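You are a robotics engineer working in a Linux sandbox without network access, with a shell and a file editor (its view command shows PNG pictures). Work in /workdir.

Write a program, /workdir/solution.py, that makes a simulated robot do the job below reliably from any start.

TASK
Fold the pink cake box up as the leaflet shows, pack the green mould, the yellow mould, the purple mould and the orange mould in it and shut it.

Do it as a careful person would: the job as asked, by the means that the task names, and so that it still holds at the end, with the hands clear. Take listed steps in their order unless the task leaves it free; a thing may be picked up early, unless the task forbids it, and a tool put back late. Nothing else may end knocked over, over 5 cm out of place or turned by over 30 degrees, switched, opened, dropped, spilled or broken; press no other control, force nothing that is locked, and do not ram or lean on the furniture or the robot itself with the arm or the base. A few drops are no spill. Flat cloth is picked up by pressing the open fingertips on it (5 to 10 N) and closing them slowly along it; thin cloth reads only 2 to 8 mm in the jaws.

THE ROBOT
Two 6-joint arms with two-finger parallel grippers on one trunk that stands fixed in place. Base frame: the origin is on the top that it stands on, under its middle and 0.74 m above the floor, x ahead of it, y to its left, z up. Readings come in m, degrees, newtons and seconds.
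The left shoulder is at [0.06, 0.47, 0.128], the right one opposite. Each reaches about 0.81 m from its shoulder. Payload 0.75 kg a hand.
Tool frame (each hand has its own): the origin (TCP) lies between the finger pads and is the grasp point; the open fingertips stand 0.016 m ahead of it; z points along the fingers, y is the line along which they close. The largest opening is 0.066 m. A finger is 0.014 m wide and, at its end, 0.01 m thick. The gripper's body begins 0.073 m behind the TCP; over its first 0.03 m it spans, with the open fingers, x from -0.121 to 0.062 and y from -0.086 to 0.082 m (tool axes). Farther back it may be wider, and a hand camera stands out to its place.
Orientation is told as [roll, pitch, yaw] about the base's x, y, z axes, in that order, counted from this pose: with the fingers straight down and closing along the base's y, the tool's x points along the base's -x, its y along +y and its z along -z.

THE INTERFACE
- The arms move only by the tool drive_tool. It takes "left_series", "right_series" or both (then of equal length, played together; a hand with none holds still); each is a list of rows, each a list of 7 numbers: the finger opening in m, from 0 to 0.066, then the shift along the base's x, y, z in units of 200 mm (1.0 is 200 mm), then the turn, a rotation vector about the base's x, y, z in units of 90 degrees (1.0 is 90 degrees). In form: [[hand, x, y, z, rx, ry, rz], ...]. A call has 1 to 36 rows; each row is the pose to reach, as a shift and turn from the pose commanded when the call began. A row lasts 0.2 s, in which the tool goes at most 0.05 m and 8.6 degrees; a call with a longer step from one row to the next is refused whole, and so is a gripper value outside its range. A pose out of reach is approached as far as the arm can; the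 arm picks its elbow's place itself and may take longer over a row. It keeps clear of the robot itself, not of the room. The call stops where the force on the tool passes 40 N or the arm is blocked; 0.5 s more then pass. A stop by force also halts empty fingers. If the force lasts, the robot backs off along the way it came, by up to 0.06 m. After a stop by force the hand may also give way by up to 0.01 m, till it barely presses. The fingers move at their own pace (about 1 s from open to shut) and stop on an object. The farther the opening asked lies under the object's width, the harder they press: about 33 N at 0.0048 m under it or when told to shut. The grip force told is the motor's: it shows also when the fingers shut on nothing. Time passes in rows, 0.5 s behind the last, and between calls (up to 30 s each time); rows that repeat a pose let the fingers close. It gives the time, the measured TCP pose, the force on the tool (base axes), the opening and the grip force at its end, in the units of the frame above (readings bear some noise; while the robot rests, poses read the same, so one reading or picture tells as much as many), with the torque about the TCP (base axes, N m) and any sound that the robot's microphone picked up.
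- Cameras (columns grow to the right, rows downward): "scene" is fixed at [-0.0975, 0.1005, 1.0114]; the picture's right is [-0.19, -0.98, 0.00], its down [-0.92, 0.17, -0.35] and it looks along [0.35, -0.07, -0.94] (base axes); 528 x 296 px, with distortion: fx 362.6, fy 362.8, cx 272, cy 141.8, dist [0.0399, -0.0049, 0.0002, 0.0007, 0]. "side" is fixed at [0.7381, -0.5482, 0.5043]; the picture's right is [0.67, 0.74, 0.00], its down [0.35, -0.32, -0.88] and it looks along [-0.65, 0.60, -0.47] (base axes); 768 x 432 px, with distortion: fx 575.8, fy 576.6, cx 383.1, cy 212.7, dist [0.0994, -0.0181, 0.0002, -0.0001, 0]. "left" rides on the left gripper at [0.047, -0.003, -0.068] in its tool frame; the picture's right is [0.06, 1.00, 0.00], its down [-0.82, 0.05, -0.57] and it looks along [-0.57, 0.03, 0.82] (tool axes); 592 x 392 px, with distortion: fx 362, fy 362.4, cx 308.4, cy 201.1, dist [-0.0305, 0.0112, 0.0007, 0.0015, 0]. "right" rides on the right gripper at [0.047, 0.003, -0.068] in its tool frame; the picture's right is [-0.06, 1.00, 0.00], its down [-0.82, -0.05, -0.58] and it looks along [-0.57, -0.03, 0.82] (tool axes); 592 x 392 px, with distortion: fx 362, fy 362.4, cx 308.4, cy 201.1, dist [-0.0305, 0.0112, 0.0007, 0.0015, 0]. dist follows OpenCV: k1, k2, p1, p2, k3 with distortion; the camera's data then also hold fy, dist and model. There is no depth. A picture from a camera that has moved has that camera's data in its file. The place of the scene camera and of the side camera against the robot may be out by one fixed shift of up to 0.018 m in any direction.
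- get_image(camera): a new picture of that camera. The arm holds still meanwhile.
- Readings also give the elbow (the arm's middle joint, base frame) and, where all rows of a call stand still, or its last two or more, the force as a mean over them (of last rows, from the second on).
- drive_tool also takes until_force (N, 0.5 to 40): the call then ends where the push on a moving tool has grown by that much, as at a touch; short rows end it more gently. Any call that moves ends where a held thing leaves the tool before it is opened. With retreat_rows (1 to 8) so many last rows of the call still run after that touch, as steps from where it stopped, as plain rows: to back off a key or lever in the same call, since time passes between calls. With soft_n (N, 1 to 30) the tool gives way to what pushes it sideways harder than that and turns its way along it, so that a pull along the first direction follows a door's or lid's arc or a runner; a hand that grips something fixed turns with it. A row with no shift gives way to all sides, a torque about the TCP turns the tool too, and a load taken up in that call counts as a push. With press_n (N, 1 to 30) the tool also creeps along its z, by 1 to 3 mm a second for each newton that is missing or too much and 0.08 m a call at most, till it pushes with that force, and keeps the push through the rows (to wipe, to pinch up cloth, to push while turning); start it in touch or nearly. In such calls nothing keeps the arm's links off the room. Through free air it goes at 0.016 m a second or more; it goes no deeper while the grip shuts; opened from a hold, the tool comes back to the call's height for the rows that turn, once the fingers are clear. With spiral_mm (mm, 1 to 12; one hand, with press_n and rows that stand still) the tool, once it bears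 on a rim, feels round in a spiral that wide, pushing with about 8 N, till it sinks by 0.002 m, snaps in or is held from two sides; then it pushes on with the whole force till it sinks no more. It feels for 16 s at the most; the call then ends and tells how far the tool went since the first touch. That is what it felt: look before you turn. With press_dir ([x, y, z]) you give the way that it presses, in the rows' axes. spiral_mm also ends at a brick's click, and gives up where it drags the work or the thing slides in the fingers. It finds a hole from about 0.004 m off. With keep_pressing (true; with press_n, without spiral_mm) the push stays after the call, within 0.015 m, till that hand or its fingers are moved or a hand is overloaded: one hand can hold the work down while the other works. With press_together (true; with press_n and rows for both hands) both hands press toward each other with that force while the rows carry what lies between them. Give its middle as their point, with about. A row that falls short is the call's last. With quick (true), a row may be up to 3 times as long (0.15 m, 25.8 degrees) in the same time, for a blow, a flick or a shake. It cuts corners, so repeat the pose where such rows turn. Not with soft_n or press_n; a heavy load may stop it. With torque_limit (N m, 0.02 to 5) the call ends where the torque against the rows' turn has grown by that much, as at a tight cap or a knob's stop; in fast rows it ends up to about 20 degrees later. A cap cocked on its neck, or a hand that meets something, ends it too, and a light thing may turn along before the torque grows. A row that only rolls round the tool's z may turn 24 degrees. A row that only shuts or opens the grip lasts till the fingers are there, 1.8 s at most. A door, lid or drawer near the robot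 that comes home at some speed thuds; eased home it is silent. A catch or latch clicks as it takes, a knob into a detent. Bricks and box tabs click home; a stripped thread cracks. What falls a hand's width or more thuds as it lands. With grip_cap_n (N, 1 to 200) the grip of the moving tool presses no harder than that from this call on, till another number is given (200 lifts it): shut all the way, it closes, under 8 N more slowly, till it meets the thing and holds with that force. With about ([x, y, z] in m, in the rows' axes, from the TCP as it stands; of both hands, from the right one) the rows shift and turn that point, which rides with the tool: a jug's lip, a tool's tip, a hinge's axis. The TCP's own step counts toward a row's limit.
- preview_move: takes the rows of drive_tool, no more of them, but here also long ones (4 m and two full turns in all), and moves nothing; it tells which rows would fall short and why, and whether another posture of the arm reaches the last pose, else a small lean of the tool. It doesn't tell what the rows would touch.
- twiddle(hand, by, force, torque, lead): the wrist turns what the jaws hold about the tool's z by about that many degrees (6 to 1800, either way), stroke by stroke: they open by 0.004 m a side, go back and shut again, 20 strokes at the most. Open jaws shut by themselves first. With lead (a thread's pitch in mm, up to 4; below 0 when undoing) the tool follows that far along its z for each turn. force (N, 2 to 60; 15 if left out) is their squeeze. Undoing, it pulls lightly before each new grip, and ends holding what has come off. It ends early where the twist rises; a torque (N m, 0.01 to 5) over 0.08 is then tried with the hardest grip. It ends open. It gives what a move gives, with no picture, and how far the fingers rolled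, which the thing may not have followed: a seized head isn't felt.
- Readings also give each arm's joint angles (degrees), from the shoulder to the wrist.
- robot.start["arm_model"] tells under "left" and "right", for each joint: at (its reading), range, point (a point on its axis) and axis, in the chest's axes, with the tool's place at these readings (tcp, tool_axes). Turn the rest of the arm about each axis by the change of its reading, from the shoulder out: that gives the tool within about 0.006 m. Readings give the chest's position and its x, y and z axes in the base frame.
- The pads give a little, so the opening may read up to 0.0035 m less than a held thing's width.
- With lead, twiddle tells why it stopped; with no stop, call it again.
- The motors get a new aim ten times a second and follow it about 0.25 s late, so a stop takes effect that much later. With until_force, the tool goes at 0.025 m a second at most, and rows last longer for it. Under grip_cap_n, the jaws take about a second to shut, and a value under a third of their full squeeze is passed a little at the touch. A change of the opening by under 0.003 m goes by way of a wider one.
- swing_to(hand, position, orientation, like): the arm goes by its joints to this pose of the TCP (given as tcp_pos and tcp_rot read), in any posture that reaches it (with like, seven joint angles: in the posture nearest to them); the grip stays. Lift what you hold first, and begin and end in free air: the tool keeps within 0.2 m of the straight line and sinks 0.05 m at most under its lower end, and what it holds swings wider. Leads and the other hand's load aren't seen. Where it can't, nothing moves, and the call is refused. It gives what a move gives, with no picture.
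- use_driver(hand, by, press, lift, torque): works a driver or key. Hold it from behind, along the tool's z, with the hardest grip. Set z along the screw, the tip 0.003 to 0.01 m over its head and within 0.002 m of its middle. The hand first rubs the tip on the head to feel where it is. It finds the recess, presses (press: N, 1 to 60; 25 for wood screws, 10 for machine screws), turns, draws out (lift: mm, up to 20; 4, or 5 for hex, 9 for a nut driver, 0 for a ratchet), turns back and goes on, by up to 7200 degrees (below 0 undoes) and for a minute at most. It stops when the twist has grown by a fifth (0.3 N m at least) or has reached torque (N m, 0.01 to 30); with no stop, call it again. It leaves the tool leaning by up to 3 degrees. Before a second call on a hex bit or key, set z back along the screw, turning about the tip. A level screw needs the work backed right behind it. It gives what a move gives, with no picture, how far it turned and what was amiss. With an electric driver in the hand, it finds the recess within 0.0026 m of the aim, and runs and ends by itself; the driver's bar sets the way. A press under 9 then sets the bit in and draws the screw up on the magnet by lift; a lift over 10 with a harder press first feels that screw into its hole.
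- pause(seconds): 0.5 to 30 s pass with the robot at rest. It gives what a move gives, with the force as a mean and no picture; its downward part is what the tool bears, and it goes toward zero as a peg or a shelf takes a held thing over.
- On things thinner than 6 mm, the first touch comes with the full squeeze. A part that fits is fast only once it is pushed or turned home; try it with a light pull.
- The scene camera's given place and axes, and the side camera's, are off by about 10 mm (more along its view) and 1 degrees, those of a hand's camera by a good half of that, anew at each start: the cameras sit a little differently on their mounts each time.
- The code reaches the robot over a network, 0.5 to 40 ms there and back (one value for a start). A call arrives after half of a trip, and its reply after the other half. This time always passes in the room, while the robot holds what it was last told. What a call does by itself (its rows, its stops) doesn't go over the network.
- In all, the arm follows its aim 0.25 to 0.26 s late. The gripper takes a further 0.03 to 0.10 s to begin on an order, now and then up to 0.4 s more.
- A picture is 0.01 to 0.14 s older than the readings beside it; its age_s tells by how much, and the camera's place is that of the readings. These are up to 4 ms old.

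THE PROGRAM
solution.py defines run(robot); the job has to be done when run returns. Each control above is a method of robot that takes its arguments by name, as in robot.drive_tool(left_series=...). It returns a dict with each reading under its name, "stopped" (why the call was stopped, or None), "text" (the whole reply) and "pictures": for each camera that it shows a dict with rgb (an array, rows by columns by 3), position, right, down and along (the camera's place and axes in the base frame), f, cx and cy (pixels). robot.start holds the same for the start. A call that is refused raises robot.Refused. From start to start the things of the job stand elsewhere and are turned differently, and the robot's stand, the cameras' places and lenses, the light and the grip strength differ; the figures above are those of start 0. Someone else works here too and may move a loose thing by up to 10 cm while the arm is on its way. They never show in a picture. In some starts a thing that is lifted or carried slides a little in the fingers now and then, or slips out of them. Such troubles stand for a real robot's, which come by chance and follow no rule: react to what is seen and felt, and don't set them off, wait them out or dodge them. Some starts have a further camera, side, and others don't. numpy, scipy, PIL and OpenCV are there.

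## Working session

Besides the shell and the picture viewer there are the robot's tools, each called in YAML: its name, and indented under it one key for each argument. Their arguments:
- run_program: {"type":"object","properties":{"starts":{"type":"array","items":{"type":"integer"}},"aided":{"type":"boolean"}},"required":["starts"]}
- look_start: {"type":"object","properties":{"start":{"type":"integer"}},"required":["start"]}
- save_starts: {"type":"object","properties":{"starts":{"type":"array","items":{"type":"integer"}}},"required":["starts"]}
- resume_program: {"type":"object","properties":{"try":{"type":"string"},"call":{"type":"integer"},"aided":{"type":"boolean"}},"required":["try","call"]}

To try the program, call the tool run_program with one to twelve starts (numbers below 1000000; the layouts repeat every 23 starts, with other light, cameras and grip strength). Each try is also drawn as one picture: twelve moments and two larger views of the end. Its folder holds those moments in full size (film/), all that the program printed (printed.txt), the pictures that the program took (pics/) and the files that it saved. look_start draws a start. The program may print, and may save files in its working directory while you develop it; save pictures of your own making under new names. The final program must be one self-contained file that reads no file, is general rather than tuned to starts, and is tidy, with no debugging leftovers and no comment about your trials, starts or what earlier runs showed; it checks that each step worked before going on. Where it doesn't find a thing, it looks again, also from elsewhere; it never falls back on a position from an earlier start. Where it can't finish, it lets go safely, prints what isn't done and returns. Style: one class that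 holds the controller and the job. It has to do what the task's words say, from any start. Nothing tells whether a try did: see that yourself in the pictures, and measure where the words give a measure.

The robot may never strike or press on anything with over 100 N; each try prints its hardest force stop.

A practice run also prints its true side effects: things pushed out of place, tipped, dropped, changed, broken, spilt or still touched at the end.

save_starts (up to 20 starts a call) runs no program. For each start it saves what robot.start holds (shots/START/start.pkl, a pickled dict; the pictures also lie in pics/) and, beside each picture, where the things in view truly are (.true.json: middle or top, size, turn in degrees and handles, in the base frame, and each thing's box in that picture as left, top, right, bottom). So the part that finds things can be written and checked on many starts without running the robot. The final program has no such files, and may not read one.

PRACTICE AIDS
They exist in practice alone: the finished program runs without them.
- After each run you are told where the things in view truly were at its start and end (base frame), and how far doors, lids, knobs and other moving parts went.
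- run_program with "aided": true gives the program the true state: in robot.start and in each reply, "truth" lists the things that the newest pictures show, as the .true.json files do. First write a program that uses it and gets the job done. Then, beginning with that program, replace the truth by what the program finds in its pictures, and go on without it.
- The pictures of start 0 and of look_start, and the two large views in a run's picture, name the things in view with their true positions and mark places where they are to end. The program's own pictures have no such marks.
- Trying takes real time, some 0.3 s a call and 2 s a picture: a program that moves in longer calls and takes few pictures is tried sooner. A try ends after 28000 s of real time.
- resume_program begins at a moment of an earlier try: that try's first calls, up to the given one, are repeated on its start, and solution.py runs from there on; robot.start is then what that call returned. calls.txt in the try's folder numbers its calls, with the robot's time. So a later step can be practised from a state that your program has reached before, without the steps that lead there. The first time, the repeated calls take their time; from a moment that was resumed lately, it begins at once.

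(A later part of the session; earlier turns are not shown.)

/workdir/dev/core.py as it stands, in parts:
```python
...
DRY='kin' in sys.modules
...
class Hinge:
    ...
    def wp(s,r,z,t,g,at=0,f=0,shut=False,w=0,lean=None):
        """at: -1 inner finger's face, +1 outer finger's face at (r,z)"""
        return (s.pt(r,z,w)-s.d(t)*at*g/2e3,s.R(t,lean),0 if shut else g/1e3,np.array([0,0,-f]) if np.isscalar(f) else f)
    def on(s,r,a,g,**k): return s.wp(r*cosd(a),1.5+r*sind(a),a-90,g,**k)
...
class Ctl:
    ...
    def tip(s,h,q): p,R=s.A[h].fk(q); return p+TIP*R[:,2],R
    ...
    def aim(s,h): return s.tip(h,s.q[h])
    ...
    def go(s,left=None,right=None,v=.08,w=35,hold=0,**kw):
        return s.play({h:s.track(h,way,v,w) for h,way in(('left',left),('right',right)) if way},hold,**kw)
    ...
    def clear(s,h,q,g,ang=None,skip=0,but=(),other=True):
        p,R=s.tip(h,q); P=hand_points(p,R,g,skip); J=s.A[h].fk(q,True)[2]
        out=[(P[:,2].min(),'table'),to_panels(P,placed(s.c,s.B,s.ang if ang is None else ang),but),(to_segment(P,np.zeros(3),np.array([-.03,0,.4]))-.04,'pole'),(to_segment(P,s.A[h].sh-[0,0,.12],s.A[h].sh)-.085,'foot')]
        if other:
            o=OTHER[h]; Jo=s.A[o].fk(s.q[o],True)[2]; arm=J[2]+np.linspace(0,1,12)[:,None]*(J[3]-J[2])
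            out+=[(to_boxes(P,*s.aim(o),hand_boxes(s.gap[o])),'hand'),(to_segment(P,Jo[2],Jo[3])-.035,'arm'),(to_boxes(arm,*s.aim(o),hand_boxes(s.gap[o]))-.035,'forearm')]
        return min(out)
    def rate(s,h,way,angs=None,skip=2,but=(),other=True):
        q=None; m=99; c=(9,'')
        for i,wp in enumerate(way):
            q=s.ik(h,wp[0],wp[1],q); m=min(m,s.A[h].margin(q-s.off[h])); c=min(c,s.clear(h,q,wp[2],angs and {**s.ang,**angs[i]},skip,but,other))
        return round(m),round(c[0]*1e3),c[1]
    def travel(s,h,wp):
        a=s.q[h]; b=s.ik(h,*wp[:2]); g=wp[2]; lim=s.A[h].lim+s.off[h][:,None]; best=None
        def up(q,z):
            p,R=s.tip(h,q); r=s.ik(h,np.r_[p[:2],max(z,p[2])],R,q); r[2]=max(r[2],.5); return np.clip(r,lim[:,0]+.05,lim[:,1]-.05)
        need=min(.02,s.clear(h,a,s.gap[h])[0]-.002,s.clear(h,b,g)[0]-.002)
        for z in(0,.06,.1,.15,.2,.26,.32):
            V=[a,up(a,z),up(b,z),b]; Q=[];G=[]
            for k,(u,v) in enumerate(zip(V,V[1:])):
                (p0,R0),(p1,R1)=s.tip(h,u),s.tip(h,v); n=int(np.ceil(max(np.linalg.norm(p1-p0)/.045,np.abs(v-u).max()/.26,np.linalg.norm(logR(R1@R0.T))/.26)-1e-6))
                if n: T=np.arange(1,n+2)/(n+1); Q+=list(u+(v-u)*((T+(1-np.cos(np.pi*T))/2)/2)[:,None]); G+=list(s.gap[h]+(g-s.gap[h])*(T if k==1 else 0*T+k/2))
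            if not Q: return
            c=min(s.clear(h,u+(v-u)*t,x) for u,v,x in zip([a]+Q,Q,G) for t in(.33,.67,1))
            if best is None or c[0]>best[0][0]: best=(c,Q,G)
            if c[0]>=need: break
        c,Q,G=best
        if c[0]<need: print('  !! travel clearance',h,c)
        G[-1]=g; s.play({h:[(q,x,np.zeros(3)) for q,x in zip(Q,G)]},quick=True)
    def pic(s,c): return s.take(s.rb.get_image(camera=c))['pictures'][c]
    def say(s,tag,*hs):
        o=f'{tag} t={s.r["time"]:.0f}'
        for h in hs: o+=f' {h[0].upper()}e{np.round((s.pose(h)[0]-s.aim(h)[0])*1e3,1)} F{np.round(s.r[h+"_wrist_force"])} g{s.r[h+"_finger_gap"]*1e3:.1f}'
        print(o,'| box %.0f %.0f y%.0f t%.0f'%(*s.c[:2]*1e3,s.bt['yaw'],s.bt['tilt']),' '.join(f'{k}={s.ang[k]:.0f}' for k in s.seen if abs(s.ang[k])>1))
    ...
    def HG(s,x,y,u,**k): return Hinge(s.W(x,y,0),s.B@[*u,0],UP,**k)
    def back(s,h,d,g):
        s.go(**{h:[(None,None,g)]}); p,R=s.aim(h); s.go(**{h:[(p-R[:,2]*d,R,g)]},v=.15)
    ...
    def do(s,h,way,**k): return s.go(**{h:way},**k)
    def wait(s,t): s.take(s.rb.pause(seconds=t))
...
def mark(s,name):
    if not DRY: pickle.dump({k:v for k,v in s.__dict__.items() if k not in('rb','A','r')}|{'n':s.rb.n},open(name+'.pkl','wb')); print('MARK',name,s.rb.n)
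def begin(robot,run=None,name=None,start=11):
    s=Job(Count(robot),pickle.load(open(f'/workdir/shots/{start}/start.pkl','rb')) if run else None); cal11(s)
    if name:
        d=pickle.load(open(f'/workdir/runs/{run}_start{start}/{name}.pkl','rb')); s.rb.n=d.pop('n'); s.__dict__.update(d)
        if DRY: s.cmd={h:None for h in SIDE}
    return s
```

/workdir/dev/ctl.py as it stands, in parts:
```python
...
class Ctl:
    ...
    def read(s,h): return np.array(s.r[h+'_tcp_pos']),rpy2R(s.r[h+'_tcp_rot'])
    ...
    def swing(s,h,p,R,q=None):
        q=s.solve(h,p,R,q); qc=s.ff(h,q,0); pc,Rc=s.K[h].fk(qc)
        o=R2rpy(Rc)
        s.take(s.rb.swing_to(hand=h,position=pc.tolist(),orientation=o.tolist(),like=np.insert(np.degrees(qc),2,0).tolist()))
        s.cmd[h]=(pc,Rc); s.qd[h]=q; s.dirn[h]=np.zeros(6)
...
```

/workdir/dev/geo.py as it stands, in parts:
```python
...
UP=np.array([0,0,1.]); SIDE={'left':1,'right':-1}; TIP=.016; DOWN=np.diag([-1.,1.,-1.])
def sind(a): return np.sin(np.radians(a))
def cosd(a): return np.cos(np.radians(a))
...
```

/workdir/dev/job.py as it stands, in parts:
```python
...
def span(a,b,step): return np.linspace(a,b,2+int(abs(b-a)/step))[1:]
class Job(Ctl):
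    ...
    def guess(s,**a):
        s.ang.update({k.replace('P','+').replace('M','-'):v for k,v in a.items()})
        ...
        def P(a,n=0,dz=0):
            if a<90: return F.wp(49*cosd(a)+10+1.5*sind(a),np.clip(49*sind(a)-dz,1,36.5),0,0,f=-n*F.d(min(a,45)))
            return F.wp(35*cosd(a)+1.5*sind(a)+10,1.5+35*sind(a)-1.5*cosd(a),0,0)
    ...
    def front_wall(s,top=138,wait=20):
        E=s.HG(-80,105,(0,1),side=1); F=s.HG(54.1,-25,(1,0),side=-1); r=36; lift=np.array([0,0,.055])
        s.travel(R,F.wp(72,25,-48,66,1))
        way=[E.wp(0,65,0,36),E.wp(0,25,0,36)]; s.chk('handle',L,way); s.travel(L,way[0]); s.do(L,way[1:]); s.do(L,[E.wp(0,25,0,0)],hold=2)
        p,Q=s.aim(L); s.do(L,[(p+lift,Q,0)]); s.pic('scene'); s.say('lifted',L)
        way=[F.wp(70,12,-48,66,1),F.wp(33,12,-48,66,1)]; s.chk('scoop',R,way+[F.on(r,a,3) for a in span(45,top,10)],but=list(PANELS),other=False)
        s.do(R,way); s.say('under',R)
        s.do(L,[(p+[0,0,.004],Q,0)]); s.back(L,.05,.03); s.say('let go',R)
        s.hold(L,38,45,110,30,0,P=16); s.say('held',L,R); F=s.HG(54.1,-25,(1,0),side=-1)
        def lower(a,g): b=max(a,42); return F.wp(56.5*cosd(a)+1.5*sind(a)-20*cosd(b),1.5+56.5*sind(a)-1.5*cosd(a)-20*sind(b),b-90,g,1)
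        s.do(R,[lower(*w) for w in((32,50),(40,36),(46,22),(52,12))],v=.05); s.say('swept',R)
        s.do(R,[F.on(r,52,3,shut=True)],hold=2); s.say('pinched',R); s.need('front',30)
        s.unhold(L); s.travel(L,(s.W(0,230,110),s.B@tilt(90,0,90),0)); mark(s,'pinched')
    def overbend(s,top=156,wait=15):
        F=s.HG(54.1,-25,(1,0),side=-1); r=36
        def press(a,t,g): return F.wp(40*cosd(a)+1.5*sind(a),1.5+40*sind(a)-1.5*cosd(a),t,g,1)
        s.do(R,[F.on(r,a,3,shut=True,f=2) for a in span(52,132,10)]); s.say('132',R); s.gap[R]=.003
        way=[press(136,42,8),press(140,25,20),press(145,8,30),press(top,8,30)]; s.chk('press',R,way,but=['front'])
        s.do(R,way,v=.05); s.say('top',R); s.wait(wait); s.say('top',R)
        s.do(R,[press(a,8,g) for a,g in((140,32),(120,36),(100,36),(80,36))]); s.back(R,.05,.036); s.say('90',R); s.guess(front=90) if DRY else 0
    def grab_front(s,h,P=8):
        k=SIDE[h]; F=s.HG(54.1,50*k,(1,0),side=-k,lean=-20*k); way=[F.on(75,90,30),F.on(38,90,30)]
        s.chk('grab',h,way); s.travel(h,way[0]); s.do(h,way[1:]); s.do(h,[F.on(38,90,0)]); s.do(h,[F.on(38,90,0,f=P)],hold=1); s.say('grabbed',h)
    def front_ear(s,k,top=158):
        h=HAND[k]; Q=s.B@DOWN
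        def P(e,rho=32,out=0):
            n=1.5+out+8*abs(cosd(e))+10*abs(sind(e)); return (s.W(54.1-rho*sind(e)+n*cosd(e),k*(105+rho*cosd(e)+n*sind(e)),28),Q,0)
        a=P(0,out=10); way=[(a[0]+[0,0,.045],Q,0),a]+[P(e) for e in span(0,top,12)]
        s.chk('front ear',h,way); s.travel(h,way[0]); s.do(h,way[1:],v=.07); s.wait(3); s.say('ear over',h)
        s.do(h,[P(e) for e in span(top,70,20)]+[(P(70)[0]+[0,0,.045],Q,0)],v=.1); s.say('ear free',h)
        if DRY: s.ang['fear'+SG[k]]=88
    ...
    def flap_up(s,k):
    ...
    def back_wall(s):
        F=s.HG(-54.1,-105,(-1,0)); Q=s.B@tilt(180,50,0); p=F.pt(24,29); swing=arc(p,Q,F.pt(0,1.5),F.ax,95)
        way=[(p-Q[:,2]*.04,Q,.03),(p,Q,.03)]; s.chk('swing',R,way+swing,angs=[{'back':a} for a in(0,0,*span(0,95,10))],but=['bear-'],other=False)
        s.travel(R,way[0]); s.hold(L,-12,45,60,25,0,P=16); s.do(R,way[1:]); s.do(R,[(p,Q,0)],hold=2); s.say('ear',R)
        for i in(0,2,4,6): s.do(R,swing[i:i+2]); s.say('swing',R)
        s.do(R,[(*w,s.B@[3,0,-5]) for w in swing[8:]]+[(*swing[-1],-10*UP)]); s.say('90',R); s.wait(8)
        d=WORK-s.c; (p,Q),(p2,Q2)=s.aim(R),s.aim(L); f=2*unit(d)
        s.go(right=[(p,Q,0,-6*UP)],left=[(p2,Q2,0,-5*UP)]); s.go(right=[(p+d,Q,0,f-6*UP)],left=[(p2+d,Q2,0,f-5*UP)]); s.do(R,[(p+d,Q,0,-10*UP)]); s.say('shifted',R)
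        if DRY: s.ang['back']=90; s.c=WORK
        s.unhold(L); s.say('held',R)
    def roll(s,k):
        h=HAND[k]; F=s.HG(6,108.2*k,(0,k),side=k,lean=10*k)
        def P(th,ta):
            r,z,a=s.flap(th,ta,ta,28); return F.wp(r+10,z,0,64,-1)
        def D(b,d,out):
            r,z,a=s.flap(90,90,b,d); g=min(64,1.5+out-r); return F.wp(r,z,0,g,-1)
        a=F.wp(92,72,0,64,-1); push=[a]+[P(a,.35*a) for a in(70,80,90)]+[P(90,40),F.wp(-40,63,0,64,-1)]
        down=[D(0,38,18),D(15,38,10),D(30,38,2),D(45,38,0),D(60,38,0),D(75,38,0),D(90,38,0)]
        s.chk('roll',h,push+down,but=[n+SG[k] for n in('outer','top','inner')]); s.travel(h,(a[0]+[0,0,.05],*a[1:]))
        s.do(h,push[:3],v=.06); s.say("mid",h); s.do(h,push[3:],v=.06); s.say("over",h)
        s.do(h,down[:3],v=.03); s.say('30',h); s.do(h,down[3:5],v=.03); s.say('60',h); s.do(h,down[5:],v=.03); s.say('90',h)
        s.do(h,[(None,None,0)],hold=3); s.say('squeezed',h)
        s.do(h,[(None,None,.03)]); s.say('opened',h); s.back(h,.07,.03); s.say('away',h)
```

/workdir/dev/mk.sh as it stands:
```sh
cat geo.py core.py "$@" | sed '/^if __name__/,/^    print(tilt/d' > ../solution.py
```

```bash
cd /workdir; head -32 runs/034_start11/printed.txt | cut -c1-170
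```

```text
down t=11 Le[-0.3  0.3 -0.1] F[ 2. -1.  9.] g0.1 Re[-0.5 -1.  -0.2] F[-1. -3. 14.] g0.0 | box 222 -118 y89 t0 
dragged t=13 Le[-2.4  1.3  0.1] F[ 1. -9.  3.] g0.1 Re[-1.2  0.5 -0.3] F[-8. -6. 13.] g0.0 | box 247 -91 y90 t0 top-=1
home t=14 | box 248 -91 y90 t0 top-=1
ear down t=27 Re[ 0.4 -1.2  3.8] F[-4. -3. 25.] g0.0 | box 247 -91 y90 t0 top-=1
ear at t=28 Re[ 0.5 -2.2 -0.3] F[-2. -8.  3.] g0.0 | box 247 -91 y90 t0 top-=1
[0.001      0.00084195 0.00077996]
ear in t=29 Re[1.1 1.8 0.2] F[ 3. -1. -2.] g0.0 | box 247 -89 y90 t0 bear-=1 top-=1
ear up t=30 Re[ 1.1  1.9 -0.6] F[  0. -10.  -2.] g0.0 | box 247 -89 y90 t0 bear-=34 top-=1
again t=32 Re[ 0.4  0.5 -0.8] F[-2. -6.  0.] g0.0 | box 247 -89 y90 t0 bear-=12 top-=1
ear over t=39 Re[1.1 1.  1. ] F[-2. -7.  1.] g0.0 | box 247 -89 y90 t0 bear-=158 top-=1
ear free t=43 | box 248 -90 y90 t0 bear-=88 top-=1
ear down t=52 Le[1.6 0.7 3.1] F[ 0. -1. 14.] g0.1 | box 248 -90 y90 t0 bear-=88
ear at t=54 Le[0.5 1.8 0.3] F[-3. 13.  2.] g0.1 | box 248 -90 y90 t0 bear-=88
[ 0.         -0.00124323  0.00012452]
ear in t=54 Le[ 0.4 -0.6 -0.4] F[2. 1. 1.] g0.1 | box 248 -90 y90 t0 bear-=88
ear up t=56 Le[ 0.1 -1.8  0.8] F[-1. 11.  0.] g0.1 | box 248 -90 y90 t0 bear+=36 bear-=88
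again t=58 Le[-0.2  1.4  0.5] F[-3. 10.  0.] g0.1 | box 248 -90 y90 t0 bear+=14 bear-=88
ear over t=65 Le[ 0.  -1.1  1.1] F[-2.  9.  1.] g0.1 | box 248 -90 y90 t0 bear+=158 bear-=88 top-=1
ear free t=69 | box 248 -90 y90 t0 bear+=88 bear-=88
down t=82 Le[ 0.1  0.8 -0.1] F[-0. -2. 10.] g0.1 Re[-0.1 -1.2 -0.3] F[-3. -1. 13.] g0.0 | box 248 -90 y90 t0 bear+=88 bear-=88 top-=1
dragged t=84 Le[2.2 2.  0.1] F[-3. 11.  6.] g0.1 Re[-1.3  1.   0.9] F[4. 8. 4.] g0.0 | box 256 -147 y89 t0 bear+=88 bear-=87
MARK ears 42
lifted t=99 Le[-1.6  0.8 -4.2] F[-0. -2. -8.] g2.1 | box 254 -143 y89 t8 lid=-10 bear+=82
under t=100 Re[ 0.4  0.4 -0.3] F[11.  6. -4.] g65.7 | box 254 -144 y89 t8 lid=-10 bear+=82
let go t=104 Re[-0.1  0.4 -0.1] F[ 9.  6. -3.] g65.7 | box 252 -146 y89 t6 back=2 bear+=88
    hold left (30, 2, 'hand')
held t=108 Le[-4.4  0.5  0.6] F[  3. -10.  19.] g0.0 Re[ 0.9  0.1 -0.8] F[ 8.  4. -5.] g65.7 | box 251 -145 y87 t0 front=23 fear+=1 bear+=88
swept t=110 Re[ 4.4 -3.  -3.5] F[14.  7. -6.] g13.0 | box 247 -144 y85 t0 front=41 fear+=1 bear+=88
pinched t=111 Re[ 0.7 -2.6  0.4] F[-12.  -7.   6.] g3.1 | box 246 -143 y85 t0 front=46 fear+=1 bear+=88
MARK pinched 58
132 t=120 Re[-1.6  2.1  3.1] F[-2. -1. 13.] g2.6 | box 249 -139 y84 t0 front=133 bear-=87
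top t=122 Re[ 1.7 -0.5  0.2] F[2. 1. 4.] g29.8 | box 190 -129 y80 t0 front=69 bear-=87
```

```bash
cd /workdir/dev; cat > e12.py <<'E'
def run(robot):
    s=begin(robot,'034','pinched'); s.pic('scene')
    F=s.HG(54.1,-25,(1,0),side=-1); r=36
    def release():
        s.do(R,[F.on(r,a,3,shut=True,f=2) for a in span(138,90,10)]); s.do(R,[F.on(r,90,30)]); s.wait(3); s.say('rest',R); s.wait(10); s.say('rest',R)
    s.do(R,[F.on(r,a,3,shut=True,f=2) for a in span(52,138,10)]); s.say('138',R); s.wait(30); s.wait(30); s.wait(30); s.say('138',R); release(); mark(s,'long')
    F=s.HG(54.1,-25,(1,0),side=-1)
    s.do(R,[F.on(r,90,0)]); s.do(R,[F.on(r,a,3,shut=True,f=2) for a in span(90,138,10)]+[F.on(r,138,3,shut=True,f=12)]); s.say('138 f',R); s.gap[R]=.003
    def press(a,t,g): return F.wp(r*cosd(a)+1.5*sind(a),1.5+r*sind(a)-1.5*cosd(a),t,g,1,f=12)
    way=[press(140,46,8),press(143,30,18),press(148,15,26),press(158,15,26)]
    for w in way: s.do(R,[w],v=.04); s.say('press',R)
    s.wait(10); s.do(R,way[-2::-1],v=.04); s.say('back',R); s.do(R,[press(138,48,3)],v=.04); s.do(R,[F.on(r,138,3,shut=True,f=12)],hold=1); s.say('repinched',R); release()
E
sh mk.sh job.py e12.py; python3 dry.py | grep -v ' t=' | tail -3
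```

```text
150.89999999999998 23
```

resume_program:
  try: "034_start11"
  call: 58
  aided: true

```text
start 11: the program ran to its end; ended at 275 s after 24 calls; force stops 0; side effects: none; picture: runs/035_start11/film.png
truly, at the start (base frame, m): pink cake box middle [0.222, -0.118, 0.002], turned 89.0 degrees; mould middle [0.07, 0.339, 0.02], turned -129.0 degrees; pink cake box inside top [0.218, -0.118, 0.003], turned 89.0 degrees; mould middle [0.017, 0.274, 0.02], turned -122.0 degrees; mould middle [0.135, 0.286, 0.02], turned -115.0 degrees; mould middle [0.083, 0.221, 0.02], turned -108.0 degrees; pink cake box left inner wall middle [0.218, -0.317, 0.002], turned to 0.0 degrees (shut 90.0, open 0.0); pink cake box left front ear middle [0.3, -0.248, 0.002], turned to -0.0 degrees (shut 90.0, open 0.0); pink cake box left wall top middle [0.218, -0.286, 0.002], turned to 0.0 degrees (shut 90.0, open 0.0); pink cake box left outer wall middle [0.219, -0.255, 0.002], turned to -0.0 degrees (shut 90.0, open 0.0); small white board middle [0.076, 0.28, 0.005], turned -129.0 degrees; pink cake box right inner wall middle [0.226, 0.08, 0.002], turned to 0.0 degrees (shut 90.0, open 0.0); pink cake box left back ear middle [0.139, -0.245, 0.002], turned to 0.0 degrees (shut 90.0, open 0.0); pink cake box right wall top middle [0.225, 0.05, 0.002], turned to 0.0 degrees (shut 90.0, open 0.0); pink cake box front wall middle [0.304, -0.12, 0.002], turned to -0.0 degrees (shut 90.0, open 0.0); pink cake box right front ear middle [0.305, 0.009, 0.002], turned to -0.0 degrees (shut 90.0, open 0.0)
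truly, at the end (base frame, m): pink cake box middle [0.243, -0.131, 0.002], turned 83.0 degrees; mould middle [0.07, 0.339, 0.02], turned -129.0 degrees; pink cake box inside top [0.239, -0.131, 0.003], turned 83.0 degrees; mould middle [0.017, 0.274, 0.02], turned -122.0 degrees; mould middle [0.135, 0.286, 0.02], turned -115.0 degrees; mould middle [0.083, 0.221, 0.02], turned -108.0 degrees; pink cake box front wall middle [0.3, -0.138, 0.029], turned to 82.8 degrees (shut 90.0, open 0.0); pink cake box left front ear middle [0.285, -0.265, 0.028], turned to -0.4 degrees (shut 90.0, open 0.0); pink cake box right inner wall middle [0.266, 0.066, 0.002], turned to 0.4 degrees (shut 90.0, open 0.0); pink cake box left outer wall middle [0.227, -0.267, 0.002], turned to -0.0 degrees (shut 90.0, open 0.0); pink cake box right wall top middle [0.263, 0.036, 0.002], turned to 0.5 degrees (shut 90.0, open 0.0); pink cake box back wall middle [0.161, -0.121, 0.002], turned to 0.2 degrees (shut 90.0, open 0.0); pink cake box right front ear middle [0.315, -0.01, 0.028], turned to -0.4 degrees (shut 90.0, open 0.0); pink cake box right outer wall middle [0.259, 0.005, 0.002], turned to -0.0 degrees (shut 90.0, open 0.0); pink cake box left wall top middle [0.223, -0.298, 0.002], turned to 0.6 degrees (shut 90.0, open 0.0); pink cake box left back ear middle [0.15, -0.227, 0.025], turned to 87.2 degrees (shut 90.0, open 0.0)
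truly, parts that move: pink cake box left inner wall turns from 90 (shut) to 0 (open) degrees: 0 at the start, 0 to 0 on the way, -0 at the end; pink cake box left front ear turns from 90 (shut) to 0 (open) degrees: -0 at the start, -6.8 to 0.1 on the way, -0.4 at the end; pink cake box left wall top turns from 90 (shut) to 0 (open) degrees: 0 at the start, 0 to 1.3 on the way, 0.6 at the end; pink cake box left outer wall turns from 90 (shut) to 0 (open) degrees: -0 at the start, -0.1 to 0.7 on the way, -0 at the end; pink cake box right inner wall turns from 90 (shut) to 0 (open) degrees: 0 at the start, 0 to 0.5 on the way, 0.4 at the end; pink cake box left back ear turns from 90 (shut) to 0 (open) degrees: 0 at the start, 0 to 157.6 on the way, 87.2 at the end; pink cake box right wall top turns from 90 (shut) to 0 (open) degrees: 0 at the start, 0 to 0.7 on the way, 0.5 at the end; pink cake box front wall turns from 90 (shut) to 0 (open) degrees: -0 at the start, -0 to 139.5 on the way, 82.8 at the end
138 t=119 Re[-1.8  3.6  5. ] F[-4. -1. 15.] g2.7 | box 246 -136 y84 t0 front=138 fear+=-2 fear-=-2 bear-=87
138 t=211 Re[-1.6  4.1  3.8] F[-2.  0. 12.] g2.7 | box 247 -136 y84 t0 front=140 fear+=-7 fear-=-7 bear-=87
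rest t=218 Re[2.8 3.2 0.9] F[-1. -0.  0.] g29.9 | box 246 -135 y84 t0 front=83 fear+=-1 fear-=-1 bear-=87
rest t=229 Re[2.5 2.7 0.5] F[-1. -0.  1.] g29.9 | box 246 -135 y84 t0 front=83 fear+=-1 fear-=-1 bear-=87
MARK long 67
138 f t=233 Re[-1.   0.3 -0.2] F[-1.  3. 22.] g2.6 | box 246 -131 y83 t0 front=139 fear+=-4 fear-=-4 bear-=87
press t=234 Re[ 0.8 -0.1 -1.6] F[2. 0. 7.] g8.4 | box 246 -131 y83 t0 front=140 fear+=-7 fear-=-7 bear-=87
press t=235 Re[-3.2 -3.3 -7.1] F[ 0. -1. -3.] g18.2 | box 221 -128 y81 t0 front=116 bear-=87
press t=236 Re[-3.9 -5.6 -7.1] F[-1. -2. -3.] g26.1 | box 206 -126 y80 t0 front=92 bear-=87
press t=237 Re[-1.5 -4.9 -4.8] F[ 1.  0. 12.] g26.3 | box 203 -126 y80 t0 front=91 bear-=87
  STOP stopped in row 7 (right hand): the held thing left the tool; the commanded pose is no
back t=251 Re[ -8.2  -0.5 -11.3] F[0. 2. 7.] g9.0 | box 212 -126 y83 t0 front=125 bear-=87
repinched t=258 Re[ -8.9  -0.8 -13.2] F[-0.  2.  4.] g3.6 | box 217 -127 y83 t2 front=132 back=2 bear-=87
rest t=265 Re[0.2 0.8 0. ] F[-5. -4.  0.] g30.6 | box 243 -131 y83 t0 front=83 bear-=87
rest t=275 Re[1.1 1.1 0.4] F[-2. -2. -0.] g30.6 | box 243 -131 y83 t0 front=83 bear-=87
```

```bash
cd /workdir/dev; cat > e12.py <<'E'
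def run(robot):
    s=begin(robot,'035','long'); s.pic('scene')
    F=s.HG(54.1,-25,(1,0),side=-1); r=40
    for a in (140,144,146,148): print(a,s.rate(R,[F.on(r,a,3)],but=['front']))
    s.do(R,[F.on(r,84,30)]); s.do(R,[F.on(r,84,0)]); s.do(R,[F.on(r,a,3,shut=True,f=3) for a in span(84,140,10)]); s.say('140',R)
    for a in (143,146,149,152):
        s.do(R,[F.on(r,a,3,shut=True,f=3)],w=10); s.say(str(a),R)
        if s.r['right_wrist_force'][2]>27: break
    s.pic('side'); s.wait(12); s.say('held',R)
    s.do(R,[F.on(r,a,3,shut=True,f=2) for a in span(a,90,10)]); s.do(R,[F.on(r,90,30)]); s.wait(2); s.say('rest',R); s.back(R,.04,.03); s.pic('scene'); mark(s,'front')
E
sh mk.sh job.py e12.py; python3 dry.py | grep -v ' t=' | tail -6
```

```text
140 (52, 16, 'back')
144 (52, 5, 'back')
146 (51, 0, 'back')
148 (49, -3, 'table')
30.800000000000004 14
```

resume_program:
  try: "035_start11"
  call: 67
  aided: true

```text
start 11: the program ran to its end; ended at 259 s after 16 calls; force stops 0; side effects: none; picture: runs/036_start11/film.png
truly, at the start (base frame, m): pink cake box middle [0.222, -0.118, 0.002], turned 89.0 degrees; mould middle [0.07, 0.339, 0.02], turned -129.0 degrees; pink cake box inside top [0.218, -0.118, 0.003], turned 89.0 degrees; mould middle [0.017, 0.274, 0.02], turned -122.0 degrees; mould middle [0.135, 0.286, 0.02], turned -115.0 degrees; mould middle [0.083, 0.221, 0.02], turned -108.0 degrees; pink cake box left inner wall middle [0.218, -0.317, 0.002], turned to 0.0 degrees (shut 90.0, open 0.0); pink cake box left front ear middle [0.3, -0.248, 0.002], turned to -0.0 degrees (shut 90.0, open 0.0); pink cake box left wall top middle [0.218, -0.286, 0.002], turned to 0.0 degrees (shut 90.0, open 0.0); pink cake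 box left outer wall middle [0.219, -0.255, 0.002], turned to -0.0 degrees (shut 90.0, open 0.0); small white board middle [0.076, 0.28, 0.005], turned -129.0 degrees; pink cake box right inner wall middle [0.226, 0.08, 0.002], turned to 0.0 degrees (shut 90.0, open 0.0); pink cake box left back ear middle [0.139, -0.245, 0.002], turned to 0.0 degrees (shut 90.0, open 0.0); pink cake box right wall top middle [0.225, 0.05, 0.002], turned to 0.0 degrees (shut 90.0, open 0.0); pink cake box front wall middle [0.304, -0.12, 0.002], turned to -0.0 degrees (shut 90.0, open 0.0); pink cake box right front ear middle [0.305, 0.009, 0.002], turned to -0.0 degrees (shut 90.0, open 0.0)
truly, at the end (base frame, m): pink cake box middle [0.245, -0.135, 0.002], turned 84.0 degrees; mould middle [0.07, 0.339, 0.02], turned -129.0 degrees; pink cake box inside top [0.241, -0.135, 0.003], turned 84.0 degrees; mould middle [0.017, 0.274, 0.02], turned -122.0 degrees; mould middle [0.135, 0.286, 0.02], turned -115.0 degrees; mould middle [0.083, 0.221, 0.02], turned -108.0 degrees; pink cake box front wall middle [0.299, -0.141, 0.029], turned to 87.6 degrees (shut 90.0, open 0.0); pink cake box left front ear middle [0.291, -0.269, 0.028], turned to -11.2 degrees (shut 90.0, open 0.0); pink cake box right inner wall middle [0.265, 0.063, 0.002], turned to 0.4 degrees (shut 90.0, open 0.0); pink cake box right wall top middle [0.262, 0.032, 0.002], turned to 0.6 degrees (shut 90.0, open 0.0); pink cake box left outer wall middle [0.231, -0.271, 0.002], turned to 0.1 degrees (shut 90.0, open 0.0); pink cake box right front ear middle [0.317, -0.014, 0.028], turned to -11.2 degrees (shut 90.0, open 0.0); pink cake box right outer wall middle [0.258, 0.001, 0.002], turned to 0.1 degrees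 (shut 90.0, open 0.0); pink cake box back wall middle [0.163, -0.127, 0.002], turned to -0.0 degrees (shut 90.0, open 0.0); pink cake box left back ear middle [0.154, -0.232, 0.025], turned to 87.3 degrees (shut 90.0, open 0.0); pink cake box left wall top middle [0.227, -0.302, 0.002], turned to 0.7 degrees (shut 90.0, open 0.0)
truly, parts that move: pink cake box left inner wall turns from 90 (shut) to 0 (open) degrees: 0 at the start, 0 to 0 on the way, 0 at the end; pink cake box left front ear turns from 90 (shut) to 0 (open) degrees: -0 at the start, -24.5 to 0.1 on the way, -11.2 at the end; pink cake box left wall top turns from 90 (shut) to 0 (open) degrees: 0 at the start, 0 to 0.8 on the way, 0.7 at the end; pink cake box left outer wall turns from 90 (shut) to 0 (open) degrees: -0 at the start, -0 to 0.1 on the way, 0.1 at the end; pink cake box right inner wall turns from 90 (shut) to 0 (open) degrees: 0 at the start, 0 to 0.5 on the way, 0.4 at the end; pink cake box left back ear turns from 90 (shut) to 0 (open) degrees: 0 at the start, 0 to 87.4 on the way, 87.3 at the end; pink cake box right wall top turns from 90 (shut) to 0 (open) degrees: 0 at the start, 0 to 0.7 on the way, 0.6 at the end; pink cake box front wall turns from 90 (shut) to 0 (open) degrees: -0 at the start, -0 to 146.7 on the way, 87.6 at the end
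140 (52, 16, 'back')
144 (52, 5, 'back')
146 (51, 0, 'back')
148 (49, -3, 'table')
140 t=234 Re[ 0.6 -0.1  1.2] F[ 0. -1. 10.] g2.5 | box 246 -135 y83 t0 front=138 fear+=-3 fear-=-3 bear-=87
143 t=235 Re[ 0.8 -0.2  1.6] F[ 1.  0. 11.] g2.5 | box 246 -135 y83 t0 front=141 fear+=-7 fear-=-7 bear-=87
146 t=236 Re[ 1.1 -0.2  2.1] F[ 2.  1. 12.] g2.6 | box 246 -135 y83 t0 front=143 fear+=-12 fear-=-12 bear-=87
149 t=237 Re[ 1.6 -0.5  2.5] F[ 3. -4. 12.] g2.8 | box 246 -135 y83 t0 front=146 fear+=-18 fear-=-18 bear-=87
152 t=238 Re[ 1.3 -0.4  6. ] F[-0. -6. 22.] g2.8 | box 246 -135 y83 t2 front=147 back=2 fear+=-22 fear-=-22 bear-=87
held t=250 Re[ 1.2 -0.2  6.2] F[-0. -6. 22.] g2.8 | box 246 -135 y83 t2 front=147 back=2 fear+=-24 fear-=-24 bear-=87
rest t=257 Re[-0.4  0.1 -1.6] F[-5. -6. -1.] g29.9 | box 245 -135 y84 t0 front=88 fear+=-11 fear-=-11 bear-=87
MARK front 83
```

```bash
cd /workdir/dev; python3 - <<'E'
s=open('job.py').read()
old=s[s.index("    def overbend"):s.index("    def grab_front")]
new='''    def overbend(s,top=149,wait=12):
        F=s.HG(54.1,-25,(1,0),side=-1); r=40
        s.do(R,[F.on(r,a,3,shut=True,f=3) for a in span(52,top,10)]); s.wait(wait); s.say('top',R)
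        s.do(R,[F.on(r,a,3,shut=True,f=2) for a in span(top,90,10)]); s.back(R,.04,.03); s.say('90',R); s.guess(front=90) if DRY else 0
'''
s=s.replace(old,new).replace("F=s.HG(54.1,-25,(1,0),side=-1); r=36; lift","F=s.HG(54.1,-25,(1,0),side=-1); r=40; lift").replace("a=P(0,out=10)","a=P(-10,out=10)")
s=s.replace("F.ax,95)","F.ax,93)").replace("[(*swing[-1],-10*UP)]","[(*swing[-1],-6*UP)]").replace("s.go(right=[(p,Q,0,-6*UP)],left","s.go(right=[(p,Q,0,-4*UP)],left").replace("f-6*UP)],left","f-4*UP)],left").replace("s.do(R,[(p+d,Q,0,-10*UP)])","s.do(R,[(p+d,Q,0,-8*UP)])")
s=s.replace("""s.say('squeezed',h)
""","""s.say('squeezed',h); mark(s,'squeezed')
""")
open('job.py','w').write(s)
E
cat > e12.py <<'E'
def run(robot):
    s=begin(robot,'036','front'); s.pic('scene')
    s.grab_front(R); s.front_ear(1); mark(s,'fear')
    s.flap_up(1); s.back(R,.05,.03); mark(s,'flap')
    s.back_wall(); s.pic('scene'); mark(s,'back'); s.roll(1); s.pic('scene'); s.say('end'); mark(s,'roll')
E
sh mk.sh job.py e12.py; python3 dry.py | grep -v ' t=' | tail -8
```

```text
    grab right (34, 11, 'front')
    front ear left (13, 1, 'fear+')
    flap left (29, 13, 'table')
    swing right (29, 7, 'front')
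    hold left (25, 0, 'fear+')
    roll left (34, 2, 'fear+')
87.59999999999998 44
```

resume_program:
  try: "036_start11"
  call: 83
  aided: true

```text
start 11: the program ran to its end; ended at 357 s after 47 calls; force stops 0; side effects: cake box left back ear is still touched; cake box right inner is still touched; picture: runs/037_start11/film.png
truly, at the start (base frame, m): pink cake box middle [0.222, -0.118, 0.002], turned 89.0 degrees; mould middle [0.07, 0.339, 0.02], turned -129.0 degrees; pink cake box inside top [0.218, -0.118, 0.003], turned 89.0 degrees; mould middle [0.017, 0.274, 0.02], turned -122.0 degrees; mould middle [0.135, 0.286, 0.02], turned -115.0 degrees; mould middle [0.083, 0.221, 0.02], turned -108.0 degrees; pink cake box left inner wall middle [0.218, -0.317, 0.002], turned to 0.0 degrees (shut 90.0, open 0.0); pink cake box left front ear middle [0.3, -0.248, 0.002], turned to -0.0 degrees (shut 90.0, open 0.0); pink cake box left wall top middle [0.218, -0.286, 0.002], turned to 0.0 degrees (shut 90.0, open 0.0); pink cake box left outer wall middle [0.219, -0.255, 0.002], turned to -0.0 degrees (shut 90.0, open 0.0); small white board middle [0.076, 0.28, 0.005], turned -129.0 degrees; pink cake box right inner wall middle [0.226, 0.08, 0.002], turned to 0.0 degrees (shut 90.0, open 0.0); pink cake box left back ear middle [0.139, -0.245, 0.002], turned to 0.0 degrees (shut 90.0, open 0.0); pink cake box right wall top middle [0.225, 0.05, 0.002], turned to 0.0 degrees (shut 90.0, open 0.0); pink cake box front wall middle [0.304, -0.12, 0.002], turned to -0.0 degrees (shut 90.0, open 0.0); pink cake box right front ear middle [0.305, 0.009, 0.002], turned to -0.0 degrees (shut 90.0, open 0.0)
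truly, at the end (base frame, m): pink cake box middle [0.243, -0.074, 0.003], turned 82.0 degrees; mould middle [0.07, 0.339, 0.02], turned -129.0 degrees; pink cake box inside top [0.239, -0.073, 0.004], turned 82.0 degrees; mould middle [0.017, 0.274, 0.02], turned -122.0 degrees; mould middle [0.135, 0.286, 0.02], turned -115.0 degrees; mould middle [0.083, 0.221, 0.02], turned -108.0 degrees; pink cake box left back ear middle [0.199, -0.173, 0.027], turned to 90.9 degrees (shut 90.0, open 0.0); pink cake box right inner wall middle [0.259, 0.045, 0.09], turned to -32.5 degrees (shut 90.0, open 0.0); pink cake box left outer wall middle [0.224, -0.209, 0.002], turned to 0.8 degrees (shut 90.0, open 0.0); pink cake box right wall top middle [0.26, 0.048, 0.06], turned to 53.1 degrees (shut 90.0, open 0.0); pink cake box left wall top middle [0.219, -0.24, 0.002], turned to 0.6 degrees (shut 90.0, open 0.0); pink cake box right front ear middle [0.293, 0.026, 0.034], turned to 87.8 degrees (shut 90.0, open 0.0); pink cake box right outer wall middle [0.259, 0.042, 0.031], turned to 72.1 degrees (shut 90.0, open 0.0); pink cake box left front ear middle [0.288, -0.21, 0.027], turned to -11.2 degrees (shut 90.0, open 0.0); pink cake box left lid wing middle [0.145, -0.179, 0.101], turned to 0.5 degrees (shut 90.0, open 0.0); pink cake box right back ear middle [0.228, 0.033, 0.029], turned to 92.9 degrees (shut 90.0, open 0.0)
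truly, parts that move: pink cake box left inner wall turns from 90 (shut) to 0 (open) degrees: 0 at the start, 0 to 0.3 on the way, 0.3 at the end; pink cake box left front ear turns from 90 (shut) to 0 (open) degrees: -0 at the start, -24.5 to -0 on the way, -11.2 at the end; pink cake box left wall top turns from 90 (shut) to 0 (open) degrees: 0 at the start, 0 to 0.7 on the way, 0.6 at the end; pink cake box left outer wall turns from 90 (shut) to 0 (open) degrees: -0 at the start, -0 to 1.2 on the way, 0.8 at the end; pink cake box right inner wall turns from 90 (shut) to 0 (open) degrees: 0 at the start, -69.6 to 12.3 on the way, -32.5 at the end; pink cake box left back ear turns from 90 (shut) to 0 (open) degrees: 0 at the start, 0 to 91.3 on the way, 90.9 at the end; pink cake box right wall top turns from 90 (shut) to 0 (open) degrees: 0 at the start, 0 to 94.2 on the way, 53.1 at the end; pink cake box front wall turns from 90 (shut) to 0 (open) degrees: -0 at the start, -0 to 146.7 on the way, 77.8 at the end
.0 | box 245 -137 y83 t0 front=88 fear+=88 bear+=87 outer+=45 top+=32 inner+=1 bear-=91
swing t=313 Re[-0.9  0.9 -1.9] F[ -1.   5. -10.] g1.9 | box 245 -137 y83 t0 front=88 back=18 fear+=88 bear+=87 outer+=45 top+=32 bear-=90
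swing t=315 Re[-3.3  0.9 -1.2] F[ -5.  -2. -10.] g1.9 | box 247 -137 y84 t0 front=88 back=31 fear+=88 bear+=87 outer+=45 top+=32 bear-=90
swing t=316 Re[-2.5  0.4  1. ] F[-9. -8.  4.] g1.9 | box 248 -137 y85 t0 front=88 back=46 fear+=88 bear+=87 outer+=44 top+=32 bear-=90
swing t=317 Re[-1.4  0.7  4.8] F[-7. -7. 12.] g1.9 | box 248 -137 y86 t0 front=88 back=65 fear+=88 bear+=87 outer+=44 top+=32 bear-=89
90 t=319 Re[ 6.1 -0.4  1.9] F[-1. -4. 17.] g2.0 | box 248 -137 y86 t0 front=88 back=91 fear+=88 bear+=87 outer+=44 fear-=-11 bear-=87
shifted t=331 Re[ 2.4 -2.4  0.3] F[ 0. -4. 16.] g1.9 | box 243 -77 y82 t0 back=92 fear+=88 bear+=88 outer+=42 top+=32 fear-=-11 bear-=91
held t=332 Re[ 2.4 -2.3  0.3] F[-1. -5. 16.] g1.9 | box 243 -77 y82 t0 front=87 back=93 fear+=88 bear+=88 outer+=42 top+=32 fear-=-11 bear-=91
MARK back 117
    roll left (31, 2, 'fear+')
mid t=338 Le[3.7 0.8 1.1] F[-6. 10. -0.] g64.2 | box 240 -69 y84 t0 fear+=75 bear+=88 outer+=47 top+=86 inner+=11 fear-=-11 bear-=88
over t=340 Le[3.4 1.2 4.1] F[-6. 14.  3.] g63.9 | box 239 -69 y84 t0 fear+=102 bear+=89 outer+=70 top+=90 inner+=12 fear-=-11 bear-=88
  STOP stopped in row 6 (left hand): the held thing left the tool; the commanded pose is now
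30 t=343 Le[ 2.5 -5.  23.9] F[-6. 11. 20.] g42.8 | box 240 -70 y84 t0 fear+=96 bear+=90 outer+=90 top+=66 inner+=-21 fear-=-11 bear-=88
  STOP stopped in row 4 (left hand): the held thing left the tool; the commanded pose is now
60 t=346 Le[ 4.8 -5.8 38.4] F[-1.  3. 27.] g27.5 | box 241 -72 y83 t0 fear+=95 bear+=93 outer+=91 top+=64 inner+=-41 fear-=-11 bear-=89
90 t=347 Le[ 6.1 -7.9 43.2] F[ 3. -4. 31.] g10.6 | box 241 -74 y83 t0 fear+=95 bear+=93 outer+=91 top+=65 inner+=-61 fear-=-11 bear-=90
squeezed t=353 Le[ 7.1 -4.6 42.8] F[-2.  5. 30.] g3.3 | box 241 -74 y83 t0 fear+=96 bear+=93 outer+=90 top+=66 inner+=-70 fear-=-11 bear-=90
MARK squeezed 126
opened t=355 Le[ 6.2 -8.1 41.5] F[-1.  4. 27.] g30.4 | box 241 -74 y83 t0 fear+=88 bear+=93 outer+=79 top+=93 inner+=-57 fear-=-11 bear-=90
away t=357 Le[1.5 0.7 6. ] F[-4.  4. -5.] g30.1 | box 243 -74 y82 t1 fear+=88 bear+=93 outer+=72 top+=53 inner+=-32 fear-=-11 bear-=91
end t=357 | box 243 -74 y82 t1 fear+=88 bear+=93 outer+=72 top+=53 inner+=-32 fear-=-11 bear-=91
MARK roll 130
```

```bash
cd /workdir; head -16 runs/037_start11/printed.txt | cut -c1-190; ls runs/037_start11/film
```

```text
grabbed t=268 Re[ 0.3 -2.5 -2.5] F[3. 2. 8.] g2.6 | box 245 -135 y84 t0 front=90 fear+=-11 fear-=-11 bear-=87
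    front ear left (13, 1, 'fear+')
ear over t=280 Le[3.  3.1 0.7] F[-8. 18. -1.] g0.0 | box 244 -136 y84 t0 front=90 fear+=156 bear+=87 fear-=-11 bear-=87
ear free t=282 Le[ 0.7 -0.2  0.6] F[-1.  0. -5.] g0.0 | box 244 -136 y84 t0 front=90 fear+=88 bear+=87 fear-=-11 bear-=87
MARK fear 92
lifted t=286 Re[ 0.7 -1.8 -0.2] F[ 1.  0. -5.] g2.2 | box 247 -135 y83 t10 front=80 fear-=-11 bear-=87
under t=290 Le[ 1.2  0.9 -2.8] F[-5.  6.  1.] g0.0 Re[ 0.4 -4.2 -2.6] F[ 0. -2. 14.] g2.2 | box 245 -137 y83 t0 front=90 fear+=88 bear+=87 outer+=13 top+=6 inner+=6 fear-=-11 bear-=87
pushed t=294 Le[1.3 0.7 2.2] F[-6. 16.  1.] g0.0 Re[ 0.3 -4.2 -2.7] F[ 0. -2. 15.] g2.2 | box 245 -137 y83 t0 front=90 fear+=91 bear+=87 outer+=90 top+=68 inner+=11 fear-=-11 bear-=87
free t=297 Le[1.2 0.8 1.9] F[-1.  1. -5.] g0.0 | box 245 -137 y83 t0 front=90 fear+=88 outer+=45 top+=32 inner+=2 fear-=-11 bear-=87
MARK flap 101
    hold left (24, 0, 'fear+')
ear t=312 Re[ 1.3  0.4 -3. ] F[-2.  3.  0.] g2.0 | box 245 -137 y83 t0 front=88 fear+=88 bear+=87 outer+=45 top+=32 inner+=1 bear-=91
swing t=313 Re[-0.9  0.9 -1.9] F[ -1.   5. -10.] g1.9 | box 245 -137 y83 t0 front=88 back=18 fear+=88 bear+=87 outer+=45 top+=32 bear-=90
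swing t=315 Re[-3.3  0.9 -1.2] F[ -5.  -2. -10.] g1.9 | box 247 -137 y84 t0 front=88 back=31 fear+=88 bear+=87 outer+=45 top+=32 bear-=90
swing t=316 Re[-2.5  0.4  1. ] F[-9. -8.  4.] g1.9 | box 248 -137 y85 t0 front=88 back=46 fear+=88 bear+=87 outer+=44 top+=32 bear-=90
swing t=317 Re[-1.4  0.7  4.8] F[-7. -7. 12.] g1.9 | box 248 -137 y86 t0 front=88 back=65 fear+=88 bear+=87 outer+=44 top+=32 bear-=89
00_218s.png
01_231s.png
02_250s.png
03_259s.png
04_259s.png
05_276s.png
06_310s.png
07_327s.png
08_332s.png
09_353s.png
10_357s.png
11_357s.png
```

View /workdir/runs/037_start11/film.png

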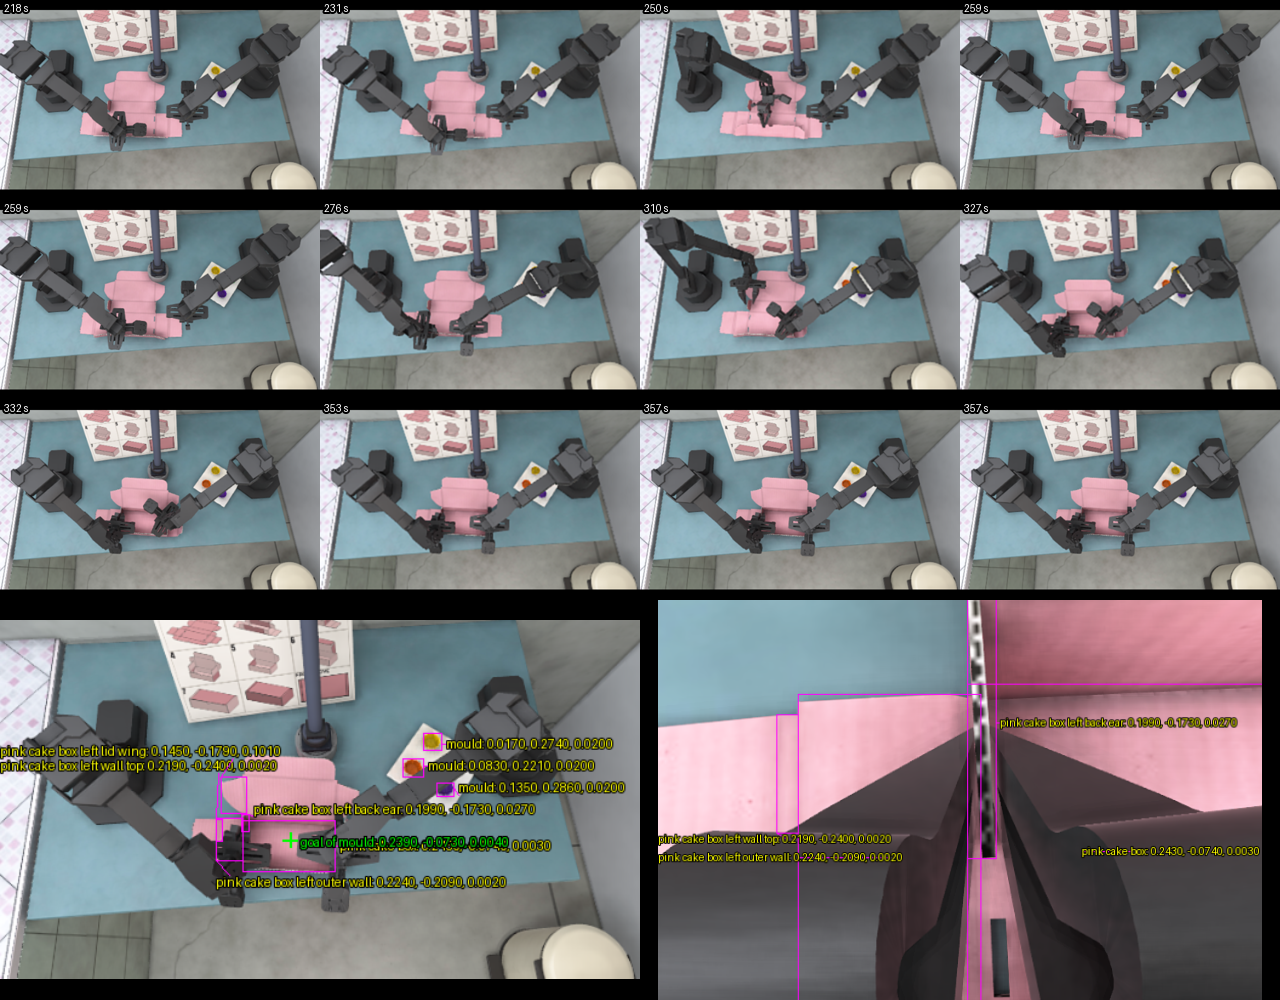

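```bash
cd /workdir/dev; python3 - <<'E'
s=open('core.py').read()
s=s.replace("        need=min(.02,s.clear(h,a,s.gap[h])[0]-.002,s.clear(h,b,g)[0]-.002)\n","        ends=[(s.tip(h,q)[0],s.clear(h,q,x)[0]-.002) for q,x in((a,s.gap[h]),(b,g))]; need=0\n        def slack(q,x): c=s.clear(h,q,x); return c[0]-min(.02,*[e+.15*np.linalg.norm(s.tip(h,q)[0]-p) for p,e in ends]),c[1]\n")
s=s.replace("c=min(s.clear(h,u+(v-u)*t,x) for","c=min(slack(u+(v-u)*t,x) for")
open('core.py','w').write(s)
E
cat > e12.py <<'E'
def run(robot):
    s=begin(robot,'037','back'); s.pic('scene')
    p,Q=s.aim(L); s.do(L,[(p+[0,0,.06],Q,0)]); s.say('up')
    s.roll(1); s.pic('scene'); s.say('end'); mark(s,'roll')
E
sh mk.sh job.py e12.py; python3 dry.py | grep -v ' t=' | tail -8
```

```text
    roll left (31, 2, 'fear+')
  !! travel clearance left (np.float64(-0.0036331913874692017), 'tuck')
21.400000000000006 12
```

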